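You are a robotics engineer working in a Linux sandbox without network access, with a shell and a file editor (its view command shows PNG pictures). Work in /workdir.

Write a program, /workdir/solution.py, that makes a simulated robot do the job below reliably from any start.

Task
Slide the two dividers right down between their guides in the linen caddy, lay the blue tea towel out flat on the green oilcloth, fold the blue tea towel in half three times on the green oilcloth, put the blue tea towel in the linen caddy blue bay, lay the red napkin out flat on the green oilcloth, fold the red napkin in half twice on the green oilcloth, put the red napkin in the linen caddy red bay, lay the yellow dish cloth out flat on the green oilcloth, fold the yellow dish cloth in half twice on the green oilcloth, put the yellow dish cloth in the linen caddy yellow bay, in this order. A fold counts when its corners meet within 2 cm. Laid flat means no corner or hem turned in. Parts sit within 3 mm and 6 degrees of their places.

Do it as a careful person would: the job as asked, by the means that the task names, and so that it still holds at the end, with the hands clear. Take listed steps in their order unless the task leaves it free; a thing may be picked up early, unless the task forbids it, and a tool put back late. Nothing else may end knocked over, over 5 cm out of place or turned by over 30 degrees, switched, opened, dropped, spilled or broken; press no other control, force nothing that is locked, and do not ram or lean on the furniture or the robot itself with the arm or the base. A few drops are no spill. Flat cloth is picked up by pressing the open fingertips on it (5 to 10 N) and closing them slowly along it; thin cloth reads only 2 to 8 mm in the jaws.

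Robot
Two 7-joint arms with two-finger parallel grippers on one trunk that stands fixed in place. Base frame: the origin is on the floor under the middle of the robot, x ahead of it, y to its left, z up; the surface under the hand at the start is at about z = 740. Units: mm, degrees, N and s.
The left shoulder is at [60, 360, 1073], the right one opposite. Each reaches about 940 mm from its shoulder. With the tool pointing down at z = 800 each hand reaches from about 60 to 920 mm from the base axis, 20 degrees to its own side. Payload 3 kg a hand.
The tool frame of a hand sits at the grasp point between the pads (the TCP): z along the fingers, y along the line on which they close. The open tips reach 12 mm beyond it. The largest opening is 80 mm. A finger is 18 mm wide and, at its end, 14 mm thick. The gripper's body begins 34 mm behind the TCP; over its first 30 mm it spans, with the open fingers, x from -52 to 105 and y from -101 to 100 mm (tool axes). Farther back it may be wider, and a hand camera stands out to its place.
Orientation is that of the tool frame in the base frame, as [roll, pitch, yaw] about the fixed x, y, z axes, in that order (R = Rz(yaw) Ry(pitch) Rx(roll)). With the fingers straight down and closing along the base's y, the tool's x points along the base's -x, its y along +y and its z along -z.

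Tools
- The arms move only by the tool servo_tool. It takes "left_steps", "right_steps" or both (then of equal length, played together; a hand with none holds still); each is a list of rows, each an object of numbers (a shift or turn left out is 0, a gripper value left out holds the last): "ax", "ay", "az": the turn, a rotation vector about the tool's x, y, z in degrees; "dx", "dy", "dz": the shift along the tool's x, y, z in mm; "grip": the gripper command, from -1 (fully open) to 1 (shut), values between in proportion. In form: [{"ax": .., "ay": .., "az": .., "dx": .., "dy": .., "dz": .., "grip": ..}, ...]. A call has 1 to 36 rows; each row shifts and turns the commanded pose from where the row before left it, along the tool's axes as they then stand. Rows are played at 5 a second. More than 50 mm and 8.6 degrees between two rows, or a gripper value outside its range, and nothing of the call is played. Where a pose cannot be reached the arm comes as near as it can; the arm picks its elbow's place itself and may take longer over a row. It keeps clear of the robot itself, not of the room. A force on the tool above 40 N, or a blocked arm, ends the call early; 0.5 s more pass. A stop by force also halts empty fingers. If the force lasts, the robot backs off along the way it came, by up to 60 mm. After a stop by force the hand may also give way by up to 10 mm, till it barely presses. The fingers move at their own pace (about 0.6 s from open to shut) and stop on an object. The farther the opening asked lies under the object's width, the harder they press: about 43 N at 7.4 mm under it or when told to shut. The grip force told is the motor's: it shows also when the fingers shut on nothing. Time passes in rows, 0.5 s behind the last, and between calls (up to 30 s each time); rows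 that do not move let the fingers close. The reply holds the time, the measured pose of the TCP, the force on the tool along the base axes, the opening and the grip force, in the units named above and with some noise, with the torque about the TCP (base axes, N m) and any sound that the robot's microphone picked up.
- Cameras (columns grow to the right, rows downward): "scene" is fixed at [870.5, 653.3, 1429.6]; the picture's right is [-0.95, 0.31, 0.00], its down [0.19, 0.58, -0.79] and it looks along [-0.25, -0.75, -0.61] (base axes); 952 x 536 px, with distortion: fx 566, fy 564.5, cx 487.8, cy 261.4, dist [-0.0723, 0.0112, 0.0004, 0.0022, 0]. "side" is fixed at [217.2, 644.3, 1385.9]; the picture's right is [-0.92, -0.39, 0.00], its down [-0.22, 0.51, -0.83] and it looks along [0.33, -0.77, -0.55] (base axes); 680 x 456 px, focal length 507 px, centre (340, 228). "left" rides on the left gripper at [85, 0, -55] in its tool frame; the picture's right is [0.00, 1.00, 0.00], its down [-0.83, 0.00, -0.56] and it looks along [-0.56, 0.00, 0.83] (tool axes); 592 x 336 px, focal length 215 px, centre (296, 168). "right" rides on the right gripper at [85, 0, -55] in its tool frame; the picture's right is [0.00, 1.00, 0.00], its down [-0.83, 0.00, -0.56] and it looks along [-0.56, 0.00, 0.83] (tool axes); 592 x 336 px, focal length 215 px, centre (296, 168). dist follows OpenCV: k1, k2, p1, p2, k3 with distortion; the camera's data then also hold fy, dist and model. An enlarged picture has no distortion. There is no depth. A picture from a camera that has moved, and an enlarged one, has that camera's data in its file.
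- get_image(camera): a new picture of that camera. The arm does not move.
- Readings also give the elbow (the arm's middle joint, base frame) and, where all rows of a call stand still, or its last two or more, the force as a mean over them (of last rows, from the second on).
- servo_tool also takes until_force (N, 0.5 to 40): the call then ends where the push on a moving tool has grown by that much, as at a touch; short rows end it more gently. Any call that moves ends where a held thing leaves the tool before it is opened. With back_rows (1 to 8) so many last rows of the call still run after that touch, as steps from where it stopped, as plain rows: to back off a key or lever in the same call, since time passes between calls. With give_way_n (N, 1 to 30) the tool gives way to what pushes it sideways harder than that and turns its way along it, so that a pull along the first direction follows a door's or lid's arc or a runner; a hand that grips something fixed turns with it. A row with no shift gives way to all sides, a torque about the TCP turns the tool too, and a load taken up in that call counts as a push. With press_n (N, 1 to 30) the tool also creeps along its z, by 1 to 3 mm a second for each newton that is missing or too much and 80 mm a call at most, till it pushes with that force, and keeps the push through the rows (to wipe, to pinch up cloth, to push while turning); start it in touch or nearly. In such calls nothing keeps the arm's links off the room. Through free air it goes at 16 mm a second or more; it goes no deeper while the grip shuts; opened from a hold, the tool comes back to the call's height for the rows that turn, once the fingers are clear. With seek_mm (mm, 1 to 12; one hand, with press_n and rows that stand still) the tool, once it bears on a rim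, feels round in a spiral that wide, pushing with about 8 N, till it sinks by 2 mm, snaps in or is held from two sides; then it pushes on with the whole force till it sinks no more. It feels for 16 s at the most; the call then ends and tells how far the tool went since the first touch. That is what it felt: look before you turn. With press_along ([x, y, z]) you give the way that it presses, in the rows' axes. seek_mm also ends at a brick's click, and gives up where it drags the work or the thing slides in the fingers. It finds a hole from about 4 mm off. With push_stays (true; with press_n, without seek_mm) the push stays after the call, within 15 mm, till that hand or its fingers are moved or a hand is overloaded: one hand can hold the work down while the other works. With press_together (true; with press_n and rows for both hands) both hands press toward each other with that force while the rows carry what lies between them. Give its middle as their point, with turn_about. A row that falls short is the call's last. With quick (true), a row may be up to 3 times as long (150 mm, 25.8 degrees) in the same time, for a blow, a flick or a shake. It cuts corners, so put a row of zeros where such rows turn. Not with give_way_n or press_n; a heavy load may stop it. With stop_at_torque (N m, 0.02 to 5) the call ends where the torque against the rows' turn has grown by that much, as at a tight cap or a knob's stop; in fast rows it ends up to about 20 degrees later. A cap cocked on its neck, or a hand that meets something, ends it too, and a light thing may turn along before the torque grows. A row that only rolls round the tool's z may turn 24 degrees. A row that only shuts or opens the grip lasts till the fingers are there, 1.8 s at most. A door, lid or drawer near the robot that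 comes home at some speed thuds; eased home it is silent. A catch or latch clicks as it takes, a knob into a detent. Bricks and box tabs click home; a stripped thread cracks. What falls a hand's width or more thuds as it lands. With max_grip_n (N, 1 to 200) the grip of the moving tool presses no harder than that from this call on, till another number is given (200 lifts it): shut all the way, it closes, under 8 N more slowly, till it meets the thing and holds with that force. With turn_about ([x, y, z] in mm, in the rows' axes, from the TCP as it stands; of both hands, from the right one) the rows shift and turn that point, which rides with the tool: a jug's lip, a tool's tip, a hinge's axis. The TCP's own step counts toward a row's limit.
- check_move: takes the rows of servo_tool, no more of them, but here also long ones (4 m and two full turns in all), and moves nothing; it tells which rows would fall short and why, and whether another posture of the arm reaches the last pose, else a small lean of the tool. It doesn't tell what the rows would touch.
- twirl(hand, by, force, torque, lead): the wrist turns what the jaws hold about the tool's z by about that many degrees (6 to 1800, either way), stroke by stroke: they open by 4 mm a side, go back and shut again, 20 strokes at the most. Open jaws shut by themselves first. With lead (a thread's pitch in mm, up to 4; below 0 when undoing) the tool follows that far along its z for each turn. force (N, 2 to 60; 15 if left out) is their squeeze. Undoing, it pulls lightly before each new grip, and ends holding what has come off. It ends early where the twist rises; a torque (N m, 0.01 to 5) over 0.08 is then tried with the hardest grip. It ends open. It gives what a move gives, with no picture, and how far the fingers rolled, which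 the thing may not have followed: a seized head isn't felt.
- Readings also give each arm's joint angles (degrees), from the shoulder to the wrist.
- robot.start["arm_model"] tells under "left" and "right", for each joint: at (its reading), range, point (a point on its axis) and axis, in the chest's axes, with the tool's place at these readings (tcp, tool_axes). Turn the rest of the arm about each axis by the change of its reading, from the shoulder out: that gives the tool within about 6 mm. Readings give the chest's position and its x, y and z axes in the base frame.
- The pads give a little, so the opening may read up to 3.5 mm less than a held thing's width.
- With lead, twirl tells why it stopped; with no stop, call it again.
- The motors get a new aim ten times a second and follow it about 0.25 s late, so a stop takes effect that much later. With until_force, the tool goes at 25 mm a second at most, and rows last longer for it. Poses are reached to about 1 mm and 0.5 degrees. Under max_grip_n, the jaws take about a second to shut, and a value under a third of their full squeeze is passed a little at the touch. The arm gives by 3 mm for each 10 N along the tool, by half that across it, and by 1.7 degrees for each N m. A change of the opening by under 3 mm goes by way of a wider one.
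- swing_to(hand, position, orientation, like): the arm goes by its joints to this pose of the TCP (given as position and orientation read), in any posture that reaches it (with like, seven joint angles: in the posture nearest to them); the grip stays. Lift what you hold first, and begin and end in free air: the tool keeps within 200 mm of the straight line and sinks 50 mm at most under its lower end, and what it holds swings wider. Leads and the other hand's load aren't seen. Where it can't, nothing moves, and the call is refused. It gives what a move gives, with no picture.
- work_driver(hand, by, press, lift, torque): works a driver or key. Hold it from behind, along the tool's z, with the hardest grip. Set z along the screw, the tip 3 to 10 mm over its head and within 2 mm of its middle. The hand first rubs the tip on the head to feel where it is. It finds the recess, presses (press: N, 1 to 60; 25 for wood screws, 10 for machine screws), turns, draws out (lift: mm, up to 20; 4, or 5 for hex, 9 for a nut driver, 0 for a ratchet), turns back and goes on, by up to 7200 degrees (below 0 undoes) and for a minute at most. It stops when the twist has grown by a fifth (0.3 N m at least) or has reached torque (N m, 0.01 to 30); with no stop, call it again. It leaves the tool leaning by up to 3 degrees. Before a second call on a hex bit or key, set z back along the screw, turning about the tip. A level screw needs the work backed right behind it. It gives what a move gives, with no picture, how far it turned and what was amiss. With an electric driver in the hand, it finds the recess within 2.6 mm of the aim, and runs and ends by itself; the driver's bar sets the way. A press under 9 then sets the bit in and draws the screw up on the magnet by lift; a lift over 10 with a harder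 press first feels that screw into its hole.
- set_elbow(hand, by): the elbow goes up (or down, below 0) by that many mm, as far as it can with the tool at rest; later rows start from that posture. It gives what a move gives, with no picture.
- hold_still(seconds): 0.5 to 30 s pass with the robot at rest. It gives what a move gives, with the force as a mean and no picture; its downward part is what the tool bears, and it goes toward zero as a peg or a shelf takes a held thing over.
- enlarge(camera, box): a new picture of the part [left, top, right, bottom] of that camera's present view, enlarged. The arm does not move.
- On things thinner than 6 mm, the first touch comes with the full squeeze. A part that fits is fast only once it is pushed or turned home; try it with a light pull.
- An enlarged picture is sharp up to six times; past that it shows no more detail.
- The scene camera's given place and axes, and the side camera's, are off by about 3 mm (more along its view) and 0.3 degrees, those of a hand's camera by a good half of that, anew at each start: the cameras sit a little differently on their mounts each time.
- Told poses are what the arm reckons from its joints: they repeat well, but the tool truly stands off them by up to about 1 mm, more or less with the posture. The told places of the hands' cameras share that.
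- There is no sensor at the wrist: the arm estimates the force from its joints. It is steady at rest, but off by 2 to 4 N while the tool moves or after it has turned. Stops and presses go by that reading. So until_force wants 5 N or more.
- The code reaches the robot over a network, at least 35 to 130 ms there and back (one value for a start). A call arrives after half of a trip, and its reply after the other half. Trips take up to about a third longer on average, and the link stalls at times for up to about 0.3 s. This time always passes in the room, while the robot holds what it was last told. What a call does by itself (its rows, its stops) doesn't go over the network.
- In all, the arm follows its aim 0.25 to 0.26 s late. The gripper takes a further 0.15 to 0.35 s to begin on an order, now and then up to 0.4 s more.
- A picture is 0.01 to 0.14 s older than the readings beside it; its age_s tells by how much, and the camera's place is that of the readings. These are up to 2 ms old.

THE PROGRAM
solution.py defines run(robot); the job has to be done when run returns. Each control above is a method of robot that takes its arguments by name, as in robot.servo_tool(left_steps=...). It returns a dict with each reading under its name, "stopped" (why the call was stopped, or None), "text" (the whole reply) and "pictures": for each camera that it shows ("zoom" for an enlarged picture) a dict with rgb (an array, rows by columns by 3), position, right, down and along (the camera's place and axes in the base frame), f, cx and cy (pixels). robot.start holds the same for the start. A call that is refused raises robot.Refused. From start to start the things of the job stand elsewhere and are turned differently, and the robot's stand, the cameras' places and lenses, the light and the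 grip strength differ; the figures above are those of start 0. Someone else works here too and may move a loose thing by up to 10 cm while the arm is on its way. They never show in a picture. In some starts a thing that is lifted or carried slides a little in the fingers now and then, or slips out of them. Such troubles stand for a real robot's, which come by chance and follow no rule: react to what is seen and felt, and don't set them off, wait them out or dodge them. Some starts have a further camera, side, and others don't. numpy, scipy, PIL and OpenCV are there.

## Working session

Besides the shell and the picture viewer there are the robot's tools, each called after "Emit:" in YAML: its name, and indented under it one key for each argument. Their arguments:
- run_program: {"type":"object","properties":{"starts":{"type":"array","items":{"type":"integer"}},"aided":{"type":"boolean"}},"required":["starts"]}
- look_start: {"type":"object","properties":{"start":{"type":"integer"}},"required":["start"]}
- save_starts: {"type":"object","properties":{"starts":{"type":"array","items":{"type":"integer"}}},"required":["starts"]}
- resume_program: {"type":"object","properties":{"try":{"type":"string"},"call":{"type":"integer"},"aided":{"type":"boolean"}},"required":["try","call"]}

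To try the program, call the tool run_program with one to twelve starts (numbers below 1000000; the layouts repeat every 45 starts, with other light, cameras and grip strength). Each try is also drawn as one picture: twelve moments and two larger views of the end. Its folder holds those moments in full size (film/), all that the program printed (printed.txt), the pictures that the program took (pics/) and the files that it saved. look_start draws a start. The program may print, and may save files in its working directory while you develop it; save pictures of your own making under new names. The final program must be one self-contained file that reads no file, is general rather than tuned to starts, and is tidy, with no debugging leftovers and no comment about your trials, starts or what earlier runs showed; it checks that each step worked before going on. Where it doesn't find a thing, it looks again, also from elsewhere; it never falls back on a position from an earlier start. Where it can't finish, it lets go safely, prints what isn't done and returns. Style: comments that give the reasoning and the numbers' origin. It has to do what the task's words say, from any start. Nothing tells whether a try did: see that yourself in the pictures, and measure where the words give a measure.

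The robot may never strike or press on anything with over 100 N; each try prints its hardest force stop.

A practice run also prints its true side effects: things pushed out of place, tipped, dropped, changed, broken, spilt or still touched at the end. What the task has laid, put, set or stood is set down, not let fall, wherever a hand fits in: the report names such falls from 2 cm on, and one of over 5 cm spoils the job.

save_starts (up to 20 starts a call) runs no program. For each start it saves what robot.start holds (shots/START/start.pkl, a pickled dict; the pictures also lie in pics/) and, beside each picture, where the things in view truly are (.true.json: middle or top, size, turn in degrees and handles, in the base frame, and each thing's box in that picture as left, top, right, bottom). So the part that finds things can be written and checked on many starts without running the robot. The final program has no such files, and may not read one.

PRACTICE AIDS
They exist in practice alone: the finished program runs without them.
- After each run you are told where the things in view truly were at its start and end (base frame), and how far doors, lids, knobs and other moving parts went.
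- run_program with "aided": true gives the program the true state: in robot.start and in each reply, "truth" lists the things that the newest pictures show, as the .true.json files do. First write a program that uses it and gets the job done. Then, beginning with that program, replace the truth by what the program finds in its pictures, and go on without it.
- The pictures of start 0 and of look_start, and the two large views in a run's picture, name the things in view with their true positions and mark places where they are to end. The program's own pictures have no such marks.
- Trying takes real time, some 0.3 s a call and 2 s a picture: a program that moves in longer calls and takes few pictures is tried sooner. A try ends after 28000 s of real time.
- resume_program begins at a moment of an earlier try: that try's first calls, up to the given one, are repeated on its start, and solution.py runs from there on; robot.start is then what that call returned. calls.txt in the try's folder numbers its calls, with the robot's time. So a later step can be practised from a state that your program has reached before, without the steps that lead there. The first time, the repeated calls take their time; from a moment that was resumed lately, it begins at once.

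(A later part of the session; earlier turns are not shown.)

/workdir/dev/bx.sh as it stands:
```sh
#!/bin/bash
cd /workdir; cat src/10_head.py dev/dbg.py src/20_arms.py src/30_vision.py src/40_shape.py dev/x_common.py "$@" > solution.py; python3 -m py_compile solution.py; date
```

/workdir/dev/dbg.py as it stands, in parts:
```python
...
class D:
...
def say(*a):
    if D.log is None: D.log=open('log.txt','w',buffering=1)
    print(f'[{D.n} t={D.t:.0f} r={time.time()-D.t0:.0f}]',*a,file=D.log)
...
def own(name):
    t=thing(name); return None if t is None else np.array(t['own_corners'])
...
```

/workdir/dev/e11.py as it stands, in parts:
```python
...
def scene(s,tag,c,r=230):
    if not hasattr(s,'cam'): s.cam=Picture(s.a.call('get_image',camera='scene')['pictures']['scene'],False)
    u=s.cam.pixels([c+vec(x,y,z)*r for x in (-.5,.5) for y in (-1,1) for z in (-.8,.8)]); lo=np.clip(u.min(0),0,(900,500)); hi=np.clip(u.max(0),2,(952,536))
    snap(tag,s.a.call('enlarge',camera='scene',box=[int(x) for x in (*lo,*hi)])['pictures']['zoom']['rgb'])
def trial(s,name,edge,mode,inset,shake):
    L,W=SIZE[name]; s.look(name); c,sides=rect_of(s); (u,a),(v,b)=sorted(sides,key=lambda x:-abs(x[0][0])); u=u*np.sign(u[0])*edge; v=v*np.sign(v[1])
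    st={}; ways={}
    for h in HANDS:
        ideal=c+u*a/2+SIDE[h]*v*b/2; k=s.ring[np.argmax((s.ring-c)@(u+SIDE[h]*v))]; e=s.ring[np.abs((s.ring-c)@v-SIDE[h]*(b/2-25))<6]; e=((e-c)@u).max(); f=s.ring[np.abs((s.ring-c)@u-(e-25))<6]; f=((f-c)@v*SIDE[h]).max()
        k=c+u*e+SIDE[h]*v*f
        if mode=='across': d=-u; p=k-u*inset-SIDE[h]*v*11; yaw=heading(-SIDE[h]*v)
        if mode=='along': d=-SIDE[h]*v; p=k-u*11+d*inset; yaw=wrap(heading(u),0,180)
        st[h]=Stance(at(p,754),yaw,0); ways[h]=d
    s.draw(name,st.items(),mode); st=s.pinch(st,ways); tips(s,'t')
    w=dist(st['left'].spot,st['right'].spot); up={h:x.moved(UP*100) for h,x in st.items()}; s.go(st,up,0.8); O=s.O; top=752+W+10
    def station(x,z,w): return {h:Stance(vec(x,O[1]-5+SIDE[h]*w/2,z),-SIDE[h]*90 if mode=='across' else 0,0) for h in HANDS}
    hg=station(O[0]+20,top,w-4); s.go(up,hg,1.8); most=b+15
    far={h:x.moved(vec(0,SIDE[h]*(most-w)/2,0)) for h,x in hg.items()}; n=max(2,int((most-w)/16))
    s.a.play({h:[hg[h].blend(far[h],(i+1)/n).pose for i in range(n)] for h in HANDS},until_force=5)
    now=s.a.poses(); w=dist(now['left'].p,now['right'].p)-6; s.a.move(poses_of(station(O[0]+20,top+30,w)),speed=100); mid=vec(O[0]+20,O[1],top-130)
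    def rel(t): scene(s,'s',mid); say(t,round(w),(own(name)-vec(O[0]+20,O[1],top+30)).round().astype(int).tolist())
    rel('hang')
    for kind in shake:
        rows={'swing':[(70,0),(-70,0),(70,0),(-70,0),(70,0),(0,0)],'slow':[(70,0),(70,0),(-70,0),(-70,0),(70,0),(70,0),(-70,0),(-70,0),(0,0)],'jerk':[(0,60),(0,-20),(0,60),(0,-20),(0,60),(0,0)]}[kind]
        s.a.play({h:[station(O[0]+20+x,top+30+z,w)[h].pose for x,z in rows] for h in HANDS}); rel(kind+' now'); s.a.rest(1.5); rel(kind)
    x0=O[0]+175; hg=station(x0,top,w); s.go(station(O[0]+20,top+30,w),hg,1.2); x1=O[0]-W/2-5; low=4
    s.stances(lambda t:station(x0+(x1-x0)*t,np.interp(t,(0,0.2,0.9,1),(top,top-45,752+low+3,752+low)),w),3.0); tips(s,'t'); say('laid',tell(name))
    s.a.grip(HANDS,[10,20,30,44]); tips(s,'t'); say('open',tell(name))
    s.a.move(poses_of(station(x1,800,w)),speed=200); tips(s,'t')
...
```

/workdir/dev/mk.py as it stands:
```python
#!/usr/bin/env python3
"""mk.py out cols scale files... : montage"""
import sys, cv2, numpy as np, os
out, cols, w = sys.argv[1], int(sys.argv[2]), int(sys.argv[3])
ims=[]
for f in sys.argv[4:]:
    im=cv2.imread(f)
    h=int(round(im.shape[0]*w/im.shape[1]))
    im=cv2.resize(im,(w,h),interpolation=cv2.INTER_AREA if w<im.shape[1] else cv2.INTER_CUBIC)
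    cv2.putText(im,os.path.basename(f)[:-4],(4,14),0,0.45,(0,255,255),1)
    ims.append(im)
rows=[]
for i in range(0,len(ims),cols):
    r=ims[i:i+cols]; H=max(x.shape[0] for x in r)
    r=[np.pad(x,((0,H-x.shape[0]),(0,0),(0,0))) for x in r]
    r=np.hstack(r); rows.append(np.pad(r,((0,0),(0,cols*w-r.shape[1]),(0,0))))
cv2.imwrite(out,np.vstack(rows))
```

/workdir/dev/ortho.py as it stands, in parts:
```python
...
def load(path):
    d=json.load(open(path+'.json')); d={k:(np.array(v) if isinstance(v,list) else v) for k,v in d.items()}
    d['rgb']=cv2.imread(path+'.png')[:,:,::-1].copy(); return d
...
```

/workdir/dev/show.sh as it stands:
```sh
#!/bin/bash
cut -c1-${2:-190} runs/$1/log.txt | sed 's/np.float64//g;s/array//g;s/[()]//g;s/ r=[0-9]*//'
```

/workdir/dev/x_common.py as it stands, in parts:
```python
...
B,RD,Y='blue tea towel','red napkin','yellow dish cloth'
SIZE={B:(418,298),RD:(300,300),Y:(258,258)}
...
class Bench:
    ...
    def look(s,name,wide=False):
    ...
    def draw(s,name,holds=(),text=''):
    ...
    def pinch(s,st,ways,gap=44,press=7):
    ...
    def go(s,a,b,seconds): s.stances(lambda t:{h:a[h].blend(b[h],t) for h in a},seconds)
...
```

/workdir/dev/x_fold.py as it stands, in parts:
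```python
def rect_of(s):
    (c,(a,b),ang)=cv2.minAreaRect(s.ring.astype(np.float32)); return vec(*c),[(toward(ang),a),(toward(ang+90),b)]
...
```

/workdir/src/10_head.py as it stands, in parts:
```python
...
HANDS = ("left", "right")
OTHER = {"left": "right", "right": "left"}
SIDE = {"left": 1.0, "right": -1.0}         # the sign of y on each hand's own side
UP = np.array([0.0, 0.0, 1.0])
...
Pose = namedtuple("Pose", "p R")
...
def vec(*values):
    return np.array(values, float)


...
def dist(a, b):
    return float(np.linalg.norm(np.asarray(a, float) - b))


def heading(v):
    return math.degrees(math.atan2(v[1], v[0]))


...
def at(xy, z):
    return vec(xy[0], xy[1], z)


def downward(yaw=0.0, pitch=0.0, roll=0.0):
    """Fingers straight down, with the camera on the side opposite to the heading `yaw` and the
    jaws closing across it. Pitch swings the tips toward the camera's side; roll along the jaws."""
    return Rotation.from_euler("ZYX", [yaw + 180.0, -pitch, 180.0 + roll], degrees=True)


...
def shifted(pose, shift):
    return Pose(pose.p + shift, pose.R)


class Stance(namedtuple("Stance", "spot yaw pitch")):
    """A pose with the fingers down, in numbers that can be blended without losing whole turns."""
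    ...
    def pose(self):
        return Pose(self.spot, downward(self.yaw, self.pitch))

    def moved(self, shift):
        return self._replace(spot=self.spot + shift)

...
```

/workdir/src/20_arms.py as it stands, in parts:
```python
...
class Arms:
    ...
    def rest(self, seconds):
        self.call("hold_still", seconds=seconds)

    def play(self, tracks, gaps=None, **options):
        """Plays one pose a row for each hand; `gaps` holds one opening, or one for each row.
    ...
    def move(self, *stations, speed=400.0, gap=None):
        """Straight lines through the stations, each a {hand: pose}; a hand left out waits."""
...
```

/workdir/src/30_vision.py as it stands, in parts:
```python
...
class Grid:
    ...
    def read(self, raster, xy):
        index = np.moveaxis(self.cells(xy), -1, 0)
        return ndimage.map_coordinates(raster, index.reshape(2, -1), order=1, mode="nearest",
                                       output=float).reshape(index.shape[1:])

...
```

View /workdir/view/a.png

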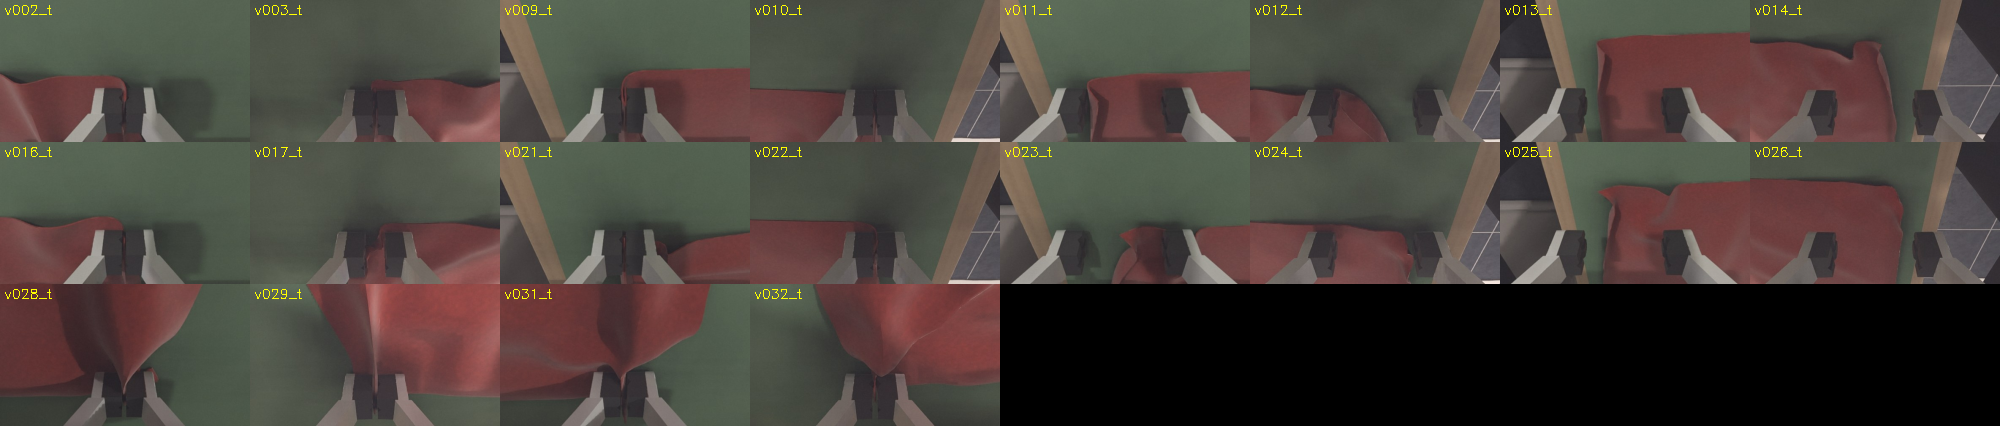

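View /workdir/view/b.png

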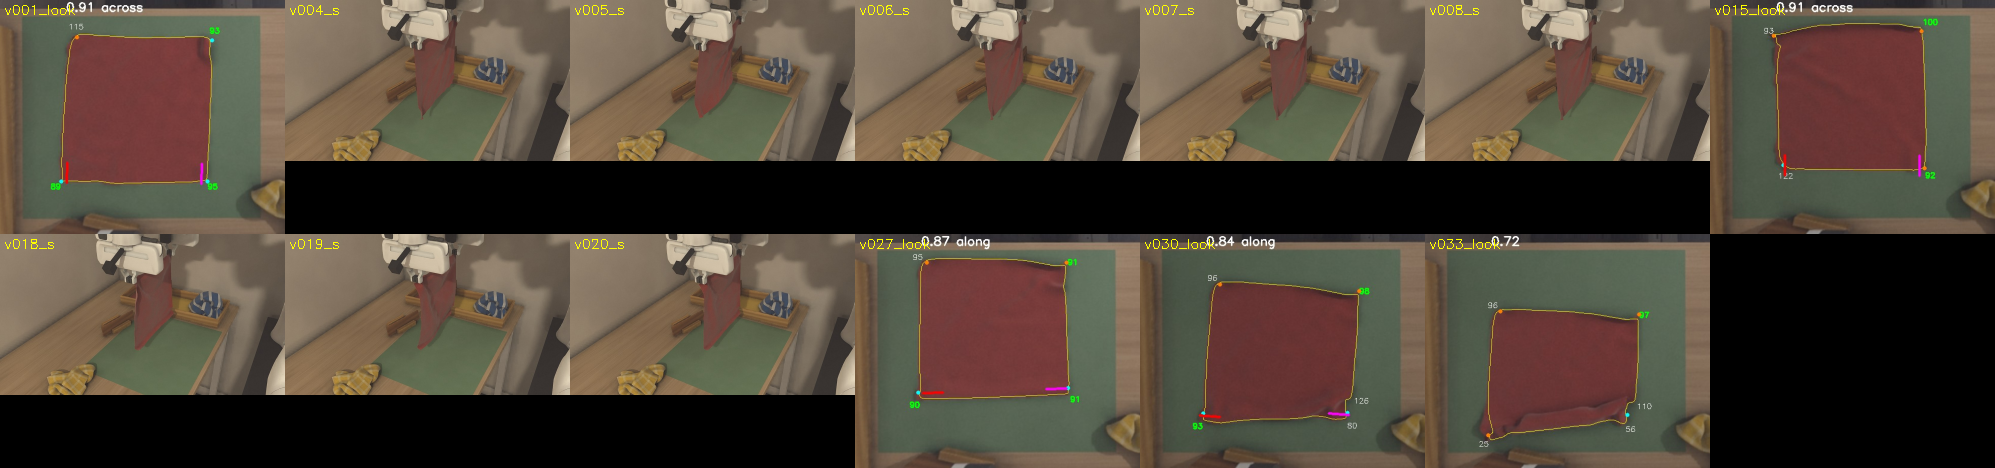

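```bash
cd /workdir; grep -n "" runs/017_start1/calls.txt | sed -n '1,2p;124,127p'; python3 - <<'E'
import re
s=open('/workdir/dev/e11.py').read()
s=s[:s.index('def trial')]
s+='''
def corners(s,edge):
    c,sides=rect_of(s); (u,a),(v,b)=sorted(sides,key=lambda x:-abs(x[0][0])); u=u*np.sign(u[0])*edge; v=v*np.sign(v[1]); out={}
    for h in HANDS:
        e=s.ring[np.abs((s.ring-c)@v-SIDE[h]*(b/2-25))<6]; e=((e-c)@u).max(); f=s.ring[np.abs((s.ring-c)@u-(e-25))<6]; f=((f-c)@v*SIDE[h]).max()
        out[h]=c+u*e+SIDE[h]*v*f
    return out,u,v,a,b
'''
open('/workdir/dev/x_see.py','w').write(s)
E
cat > dev/e12.py <<'E'
def main(s):
    name=[B,RD,Y][D.start%3]; L,W=SIZE[name]; s.look(name); ks,u,v,a,b=corners(s,1); O=s.O
    st={h:Stance(at(ks[h]-u*16-SIDE[h]*v*11,754),heading(-SIDE[h]*v),0) for h in HANDS}; s.draw(name,st.items()); st=s.pinch(st,{h:-u for h in HANDS})
    w=dist(st['left'].spot,st['right'].spot); up={h:x.moved(UP*100) for h,x in st.items()}; s.go(st,up,0.8); top=752+W+90
    def station(x,z,w,dy=0): return {h:Stance(vec(x,O[1]-5+dy+SIDE[h]*w/2,z),-SIDE[h]*90,0) for h in HANDS}
    X=O[0]+20; s.go(up,station(X,top,w),1.8)
    def rel(t): scene(s,'s',vec(X,O[1]+140,top-280),60); say(t,round(w),(own(name)-vec(X,O[1],top)).round().astype(int).tolist())
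    rel('hang'); s.a.rest(3); rel('3s'); s.a.rest(10); rel('13s')
    for kind,rows in {'x70':[(70,0,0),(-70,0,0)]*4,'x140':[(0,0,0),(140,0,0),(140,0,0),(0,0,0),(-120,0,0),(-120,0,0),(0,0,0),(140,0,0),(140,0,0),(0,0,0),(-120,0,0),(-120,0,0)],
                      'xs':[(70,0,0),(70,0,0),(-70,0,0),(-70,0,0)]*3,'z':[(0,70,0),(0,-70,0)]*4,'z2':[(0,70,0),(0,70,0),(0,-70,0),(0,-70,0)]*3,'slack':[(0,0,60),(0,0,120),(0,0,60),(0,0,0),(0,0,-8)]*2}.items():
        s.a.play({h:[station(X+x,top+z,w-dw)[h].pose for x,z,dw in rows+[(0,0,0)]] for h in HANDS}); rel(kind+' now'); s.a.rest(2); rel(kind)
E
dev/bx.sh dev/x_fold.py dev/x_see.py dev/e12.py
```

```text
1:1 1.4 s servo_tool
2:2 1.5 s get_image
124:124 194.1 s swing_to
125:125 194.2 s enlarge
126:126 194.3 s enlarge
127:127 196.6 s servo_tool
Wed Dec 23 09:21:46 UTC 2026
```

Emit:
resume_program:
  try: "017_start1"
  call: 126
  aided: true

```text
start 1: the program ran to its end; ended at 257 s after 38 calls; force stops 0; side effects: red napkin is still touched; picture: runs/018_start1/film.png
truly, at the start (base frame, mm): divider middle [740.0, -96.0, 769.0], turned 77.0 degrees; divider middle [789.0, -107.0, 769.0], turned 77.0 degrees; blue tea towel middle [516.0, -36.0, 760.0], its own corners [[488.0, -154.0, 744.0], [455.0, -51.0, 741.0], [514.0, 72.0, 741.0], [659.0, -30.0, 743.0]], 26% lying open; green oilcloth top [521.0, -40.0, 740.0], turned 90.0 degrees; linen caddy blue bay top [426.0, -395.0, 746.0], turned 90.0 degrees; red napkin middle [456.0, 312.0, 760.0], its own corners [[453.0, 243.0, 741.0], [533.0, 317.0, 744.0], [490.0, 445.0, 748.0], [357.0, 273.0, 741.0]], 29% lying open; linen caddy red bay top [764.0, -395.0, 746.0], turned 90.0 degrees; yellow dish cloth middle [699.0, 274.0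, 757.0], its own corners [[795.0, 269.0, 749.0], [732.0, 305.0, 741.0], [692.0, 256.0, 784.0], [683.0, 178.0, 741.0]], 24% lying open; linen caddy yellow bay top [586.0, -395.0, 746.0], turned 90.0 degrees; linen caddy middle [604.0, -395.0, 762.0], turned -90.0 degrees; green baguette pizza middle [516.0, 511.0, 761.0], turned 88.0 degrees; divider stand middle [765.0, -102.0, 750.0], turned 77.0 degrees; serving board middle [516.0, 545.0, 746.0], turned 90.0 degrees; red baguette pizza middle [516.0, 579.0, 761.0], turned 93.0 degrees
truly, at the end (base frame, mm): divider middle [743.0, -92.0, 769.0], turned 77.0 degrees; divider middle [673.0, -399.0, 789.0], turned 88.0 degrees; blue tea towel middle [432.0, -383.0, 784.0], its own corners [[404.0, -439.0, 747.0], [386.0, -351.0, 747.0], [426.0, -406.0, 747.0], [484.0, -388.0, 751.0]], 15% lying open; green oilcloth top [521.0, -40.0, 740.0], turned 90.0 degrees; linen caddy blue bay top [430.0, -391.0, 746.0], turned 90.0 degrees; red napkin middle [541.0, -45.0, 1009.0], its own corners [[542.0, 91.0, 1146.0], [535.0, 100.0, 875.0], [532.0, -194.0, 865.0], [542.0, -171.0, 1147.0]], 10% lying open; linen caddy red bay top [768.0, -389.0, 746.0], turned 90.0 degrees; yellow dish cloth middle [699.0, 274.0, 757.0], its own corners [[795.0, 269.0, 749.0], [732.0, 305.0, 741.0], [692.0, 256.0, 784.0], [683.0, 178.0, 741.0]], 24% lying open; linen caddy yellow bay top [590.0, -390.0, 746.0], turned 90.0 degrees; linen caddy middle [608.0, -390.0, 762.0], turned -90.0 degrees
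```

```bash
cd /workdir; dev/show.sh 018_start1 200; cd runs/018_start1; python3 ../../dev/mk.py ../../view/b.png 8 250 $(ls v*_s.jpg)
```

```text
[2 t=0] look 1 share 0.91 own [[622,102,750],[352,96,754],[361,-195,754],[616,-176,741]] open 0.94 top 755.0
[6 t=201] pinch ['l z4.1>1.7 F6 g2.3', 'r z2.2>2.1 F7 g2.2']
[10 t=205] hang 264 [[0, 133, 1], [-10, 136, -263], [-4, -156, -272], [1, -134, 2]]
[12 t=209] 3s 264 [[0, 133, 1], [-19, 136, -263], [-11, -156, -271], [1, -134, 2]]
[14 t=220] 13s 264 [[0, 133, 1], [-17, 136, -264], [-10, -156, -271], [1, -134, 2]]
[16 t=223] x70 now 264 [[-1, 131, 1], [-8, 139, -273], [-57, -148, -257], [-1, -133, 3]]
[18 t=226] x70 264 [[0, 133, 1], [-11, 139, -269], [-4, -155, -280], [0, -133, 2]]
[20 t=230] x140 now 264 [[-1, 130, 3], [110, 138, -241], [120, -153, -245], [0, -132, 4]]
[22 t=233] x140 264 [[0, 131, 2], [-25, 139, -268], [-20, -156, -277], [0, -132, 4]]
[24 t=237] xs now 264 [[0, 130, 4], [60, 138, -261], [73, -153, -263], [0, -131, 6]]
[26 t=239] xs 264 [[1, 130, 4], [-23, 139, -266], [-15, -156, -276], [1, -132, 5]]
[28 t=242] z now 264 [[0, 130, 5], [-3, 141, -268], [12, -155, -276], [0, -130, 6]]
[30 t=244] z 264 [[0, 130, 4], [-11, 140, -267], [-6, -155, -277], [-1, -131, 4]]
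[32 t=248] z2 now 264 [[0, 130, 4], [-14, 139, -267], [-7, -156, -277], [0, -131, 5]]
[34 t=251] z2 264 [[0, 130, 3], [-10, 140, -268], [-7, -156, -277], [0, -131, 4]]
[36 t=254] slack now 264 [[1, 131, 4], [30, 136, -267], [-9, -155, -277], [1, -131, 5]]
[38 t=257] slack 264 [[1, 131, 4], [-7, 140, -267], [-8, -154, -277], [1, -131, 5]]
```

View /workdir/view/b.png

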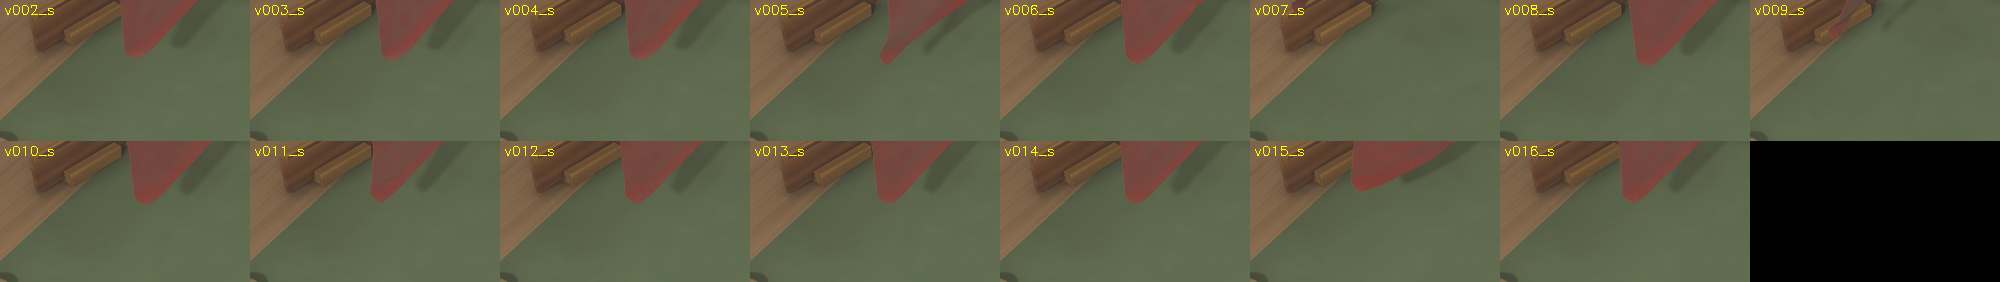

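```bash
cd /workdir; cat > dev/e13.py <<'E'
def wipe(s,h,p,q,z=None,press=None,anchor=None,yaw=None,gap=0,speed=60):
    o=OTHER[h]; yaw=-SIDE[h]*90 if yaw is None else yaw; R=downward(yaw)
    go={h:Pose(at(p,800),R),o:s.park[o] if anchor is None else Pose(at(anchor,800),downward(-SIDE[o]*90))}
    s.a.move(go,gap=gap,speed=500)
    if anchor is not None:
        s.a.move({o:shifted(go[o],UP*-44)},speed=150); s.a.play({o:[s.a.pose(o)]*2},press_n=10,push_stays=True)
    s.a.move({h:Pose(at(p,z or 756),R)},speed=150); n=int(dist(p,q)/speed/0.2)+1
    if press: s.a.play({h:[s.a.pose(h)]*2},press_n=press); z=s.a.pose(h).p[2]
    z0=s.a.pose(h).p[2]; f0=s.a.state[h+'_ft_force']
    s.a.play({h:[Pose(at(p+(q-p)*(i+1)/n,z),R) for i in range(n)]},**(dict(press_n=press) if press else {}))
    say('wipe',round(z0,1),f0,round(s.a.pose(h).p[2],1),s.a.state[h+'_ft_force'],s.a.pose(o).p)
def main(s):
    name=[B,RD,Y][D.start%3]; L,W=SIZE[name]
    def see(t): s.look(name); s.draw(name,(),t)
    see('0'); ks,u,v,a,b=corners(s,-1); k=ks['left']-v*12
    wipe(s,'left',k-u*50,k+u*35,z=755.5); see('a')
    ks,u,v,a,b=corners(s,-1); k=ks['right']+v*12
    wipe(s,'right',k-u*50,k+u*35,z=754,anchor=k-u*170+v*140); see('b')
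    ks,u,v,a,b=corners(s,-1); k=(ks['right']+ks['left'])/2
    wipe(s,'right',k-u*50-v*20,k+u*35-v*20,press=4,anchor=k-u*200+v*100); see('c')
    ks,u,v,a,b=corners(s,1); k=ks['left']-u*12
    wipe(s,'left',k-v*50,k+v*35,z=754,anchor=k-v*220-u*10); see('d')
    ks,u,v,a,b=corners(s,1); k=ks['right']-u*12
    wipe(s,'right',k+v*50,k-v*35,press=5,anchor=k+v*220-u*10); see('e')
    ks,u,v,a,b=corners(s,1); k=ks['right']-u*8
    wipe(s,'right',k-v*2,k+v*45,press=7); see('f')
E
dev/bx.sh dev/x_fold.py dev/x_see.py dev/e13.py
```

```text
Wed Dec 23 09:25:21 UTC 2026
```

Emit:
resume_program:
  try: "017_start1"
  call: 126
  aided: true

```text
start 1: the program ran to its end; ended at 265 s after 57 calls; force stops 1, the hardest at 40 N; side effects: none; picture: runs/019_start1/film.png
truly, at the start (base frame, mm): divider middle [740.0, -96.0, 769.0], turned 77.0 degrees; divider middle [789.0, -107.0, 769.0], turned 77.0 degrees; blue tea towel middle [516.0, -36.0, 760.0], its own corners [[488.0, -154.0, 744.0], [455.0, -51.0, 741.0], [514.0, 72.0, 741.0], [659.0, -30.0, 743.0]], 26% lying open; green oilcloth top [521.0, -40.0, 740.0], turned 90.0 degrees; linen caddy blue bay top [426.0, -395.0, 746.0], turned 90.0 degrees; red napkin middle [456.0, 312.0, 760.0], its own corners [[453.0, 243.0, 741.0], [533.0, 317.0, 744.0], [490.0, 445.0, 748.0], [357.0, 273.0, 741.0]], 29% lying open; linen caddy red bay top [764.0, -395.0, 746.0], turned 90.0 degrees; yellow dish cloth middle [699.0, 274.0, 757.0], its own corners [[795.0, 269.0, 749.0], [732.0, 305.0, 741.0], [692.0, 256.0, 784.0], [683.0, 178.0, 741.0]], 24% lying open; linen caddy yellow bay top [586.0, -395.0, 746.0], turned 90.0 degrees; linen caddy middle [604.0, -395.0, 762.0], turned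 -90.0 degrees; green baguette pizza middle [516.0, 511.0, 761.0], turned 88.0 degrees; divider stand middle [765.0, -102.0, 750.0], turned 77.0 degrees; serving board middle [516.0, 545.0, 746.0], turned 90.0 degrees; red baguette pizza middle [516.0, 579.0, 761.0], turned 93.0 degrees
truly, at the end (base frame, mm): divider middle [743.0, -92.0, 769.0], turned 77.0 degrees; divider middle [673.0, -399.0, 789.0], turned 88.0 degrees; blue tea towel middle [432.0, -383.0, 784.0], its own corners [[404.0, -439.0, 747.0], [386.0, -351.0, 747.0], [426.0, -406.0, 747.0], [484.0, -388.0, 751.0]], 15% lying open; green oilcloth top [521.0, -40.0, 740.0], turned 90.0 degrees; red napkin middle [452.0, -34.0, 742.0], its own corners [[623.0, 80.0, 745.0], [342.0, 112.0, 752.0], [289.0, -162.0, 737.0], [568.0, -180.0, 741.0]], 89% lying open; linen caddy red bay top [768.0, -389.0, 746.0], turned 90.0 degrees; yellow dish cloth middle [699.0, 274.0, 757.0], its own corners [[795.0, 269.0, 749.0], [732.0, 305.0, 741.0], [692.0, 256.0, 784.0], [683.0, 178.0, 741.0]], 24% lying open; linen caddy yellow bay top [590.0, -390.0, 746.0], turned 90.0 degrees; linen caddy middle [608.0, -390.0, 762.0], turned -90.0 degrees; divider stand middle [765.0, -101.0, 750.0], turned 77.0 degrees
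```

```bash
cd /workdir; dev/show.sh 019_start1 200; cd runs/019_start1; python3 ../../dev/mk.py ../../view/b.png 4 420 $(ls v*_look.jpg)
```

```text
[2 t=0] look 1 share 0.91 own [[622,102,750],[352,96,754],[361,-195,754],[616,-176,741]] open 0.94 top 755.0
[5 t=200] wipe 754.9 [0.5, 0.7, 1.5] 756.3 [0.0, 0.1, 1.7] [ 547.1 -360.5 1136.6]
[9 t=204] look 2 share 0.92 own [[622,102,750],[337,97,752],[361,-195,754],[616,-176,741]] open 0.95 top 755.0
[14 t=212] wipe 754.3 [-1.4, 0.0, 2.4] 754.3 [0.7, -0.1, 3.7] [520.5 -33.2 753.4]
[18 t=217] look 3 share 0.86 own [[625,89,751],[340,97,752],[320,-176,742],[579,-187,741]] open 0.9 top 753.0
[24 t=226] wipe 754.1 [-1.3, -1.5, -0.1] 753.7 [0.4, 0.7, 5.7] [533.7  47.1 753.4]
[27 t=232] elbow left [16.5, 15.1, 3.1, 91.0, 6.8, 95.7, 19.2]
[29 t=232] look 4 share 0.83 own [[617,80,750],[344,111,752],[283,-154,729],[547,-183,741]] open 0.88 top 754.0
[34 t=240] wipe 754.2 [-0.3, -0.2, 2.9] 753.9 [-0.8, -1.0, 2.0] [ 570.4 -133.1  753.9]
[38 t=242] look 5 share 0.84 own [[617,95,746],[343,112,752],[284,-154,734],[549,-183,741]] open 0.9 top 754.0
[44 t=252] STOP servo_tool stopped in row 8 right hand: the force on the tool passed its limit at 40 N the readings are from after the [565.1, 29.9, 753.7] [18.4, 40.9, 13.9, 112.5, -18.7, 28.
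[44 t=252] wipe 754.2 [-2.3, 0.3, 7.1] 752.9 [-1.1, 0.2, 1.3] [565.1  29.9 753.7]
[47 t=256] elbow right [0.3, 10.7, 12.9, 97.1, 3.0, 94.6, 13.0]
[49 t=256] look 6 share 0.84 own [[623,80,745],[342,112,752],[283,-154,733],[556,-194,746]] open 0.89 top 754.0
[53 t=262] wipe 754.0 [-2.0, 0.0, 7.0] 754.4 [-0.8, -1.1, 6.4] [ 547.8  340.1 1136. ]
[57 t=264] look 7 share 0.84 own [[623,80,745],[342,112,752],[289,-162,737],[568,-180,741]] open 0.89 top 752.0
```

View /workdir/view/b.png

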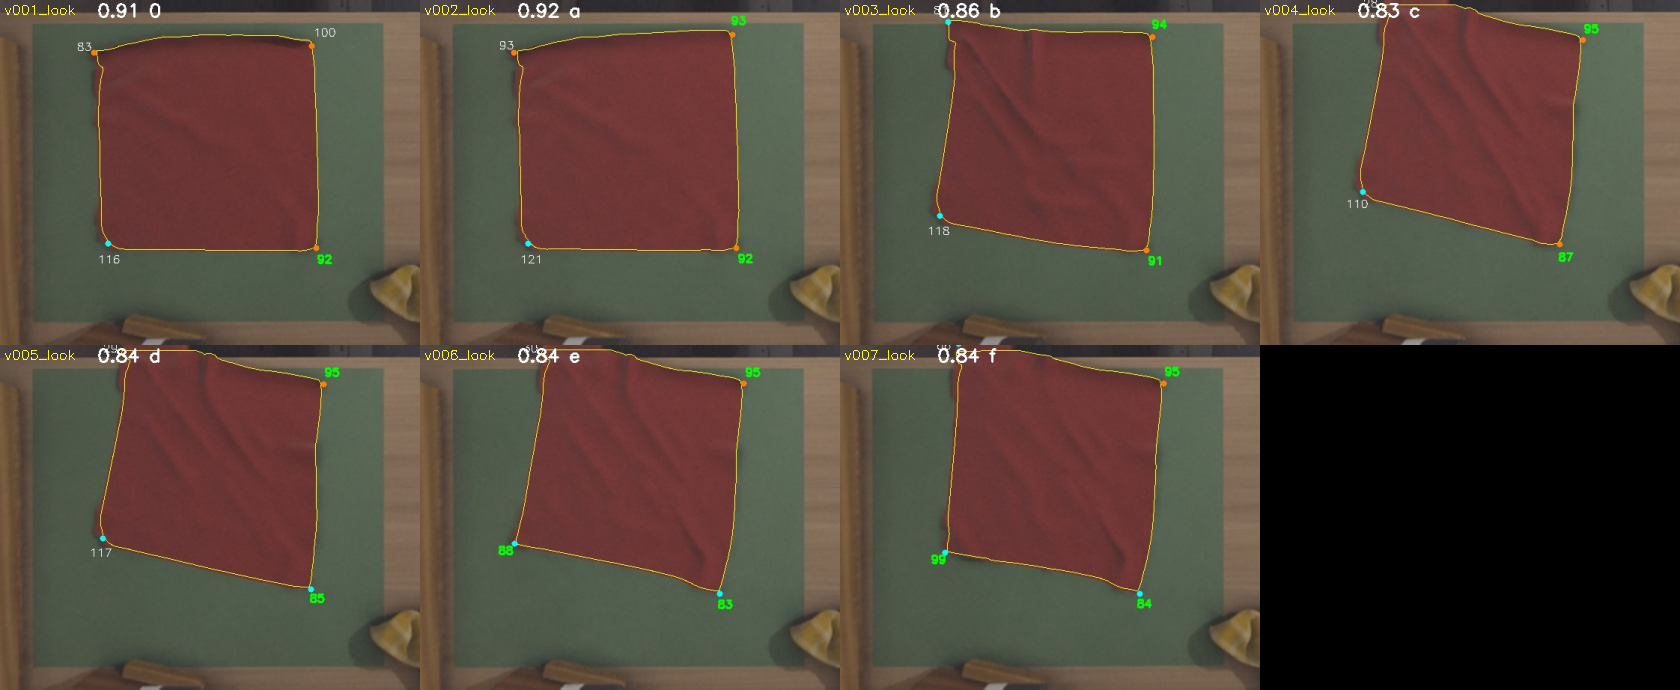

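```bash
cd /workdir
mkdir -p old; cp -r src dev old/; python3 - <<'E'
import pickle
s=pickle.load(open('/workdir/shots/0/start.pkl','rb'))
for h in ('left','right'): print([j['range'] for j in s['arm_model'][h]['joints']] if 'joints' in s['arm_model'][h] else s['arm_model'][h].keys())
import numpy as np
P=np.array([np.r_[(d:=pickle.load(open(f'/workdir/shots/{n}/start.pkl','rb')))['left_position'],d['right_position'],d['left_orientation'],d['right_orientation']] for n in range(45)])
print(P.min(0),P.max(0))
import json
print([(t['name'],t.get('size')) for t in json.load(open('/workdir/shots/0/pics/000_scene.true.json'))['things']])
E
python3 dev/mk.py view/a.png 3 660 runs/016_start{0,4,5}/v00{1,2}_survey.jpg
```

```text
dict_keys(['at', 'range', 'point', 'axis', 'slides', 'tcp', 'tool_axes'])
dict_keys(['at', 'range', 'point', 'axis', 'slides', 'tcp', 'tool_axes'])
[ 4.815e+02  5.920e+01  9.881e+02  4.613e+02 -4.113e+02  9.824e+02
 -1.800e+02 -2.000e-01 -1.800e+02 -1.800e+02 -1.000e-01 -1.800e+02] [ 6.7260e+02  2.8540e+02  1.0901e+03  6.4870e+02 -1.8080e+02  1.0814e+03
  1.8000e+02  1.0000e-01  1.8000e+02  1.8000e+02  1.0000e-01  1.8000e+02]
[('divider', [186.0, 6.0, 46.0]), ('divider', [186.0, 6.0, 46.0]), ('blue tea towel', None), ('green oilcloth', [470.0, 400.0]), ('linen caddy blue bay', [184.0, 142.0]), ('red napkin', None), ('linen caddy red bay', [184.0, 178.0]), ('yellow dish cloth', None), ('linen caddy yellow bay', [184.0, 158.0]), ('linen caddy', [202.0, 516.0, 45.0])]
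```

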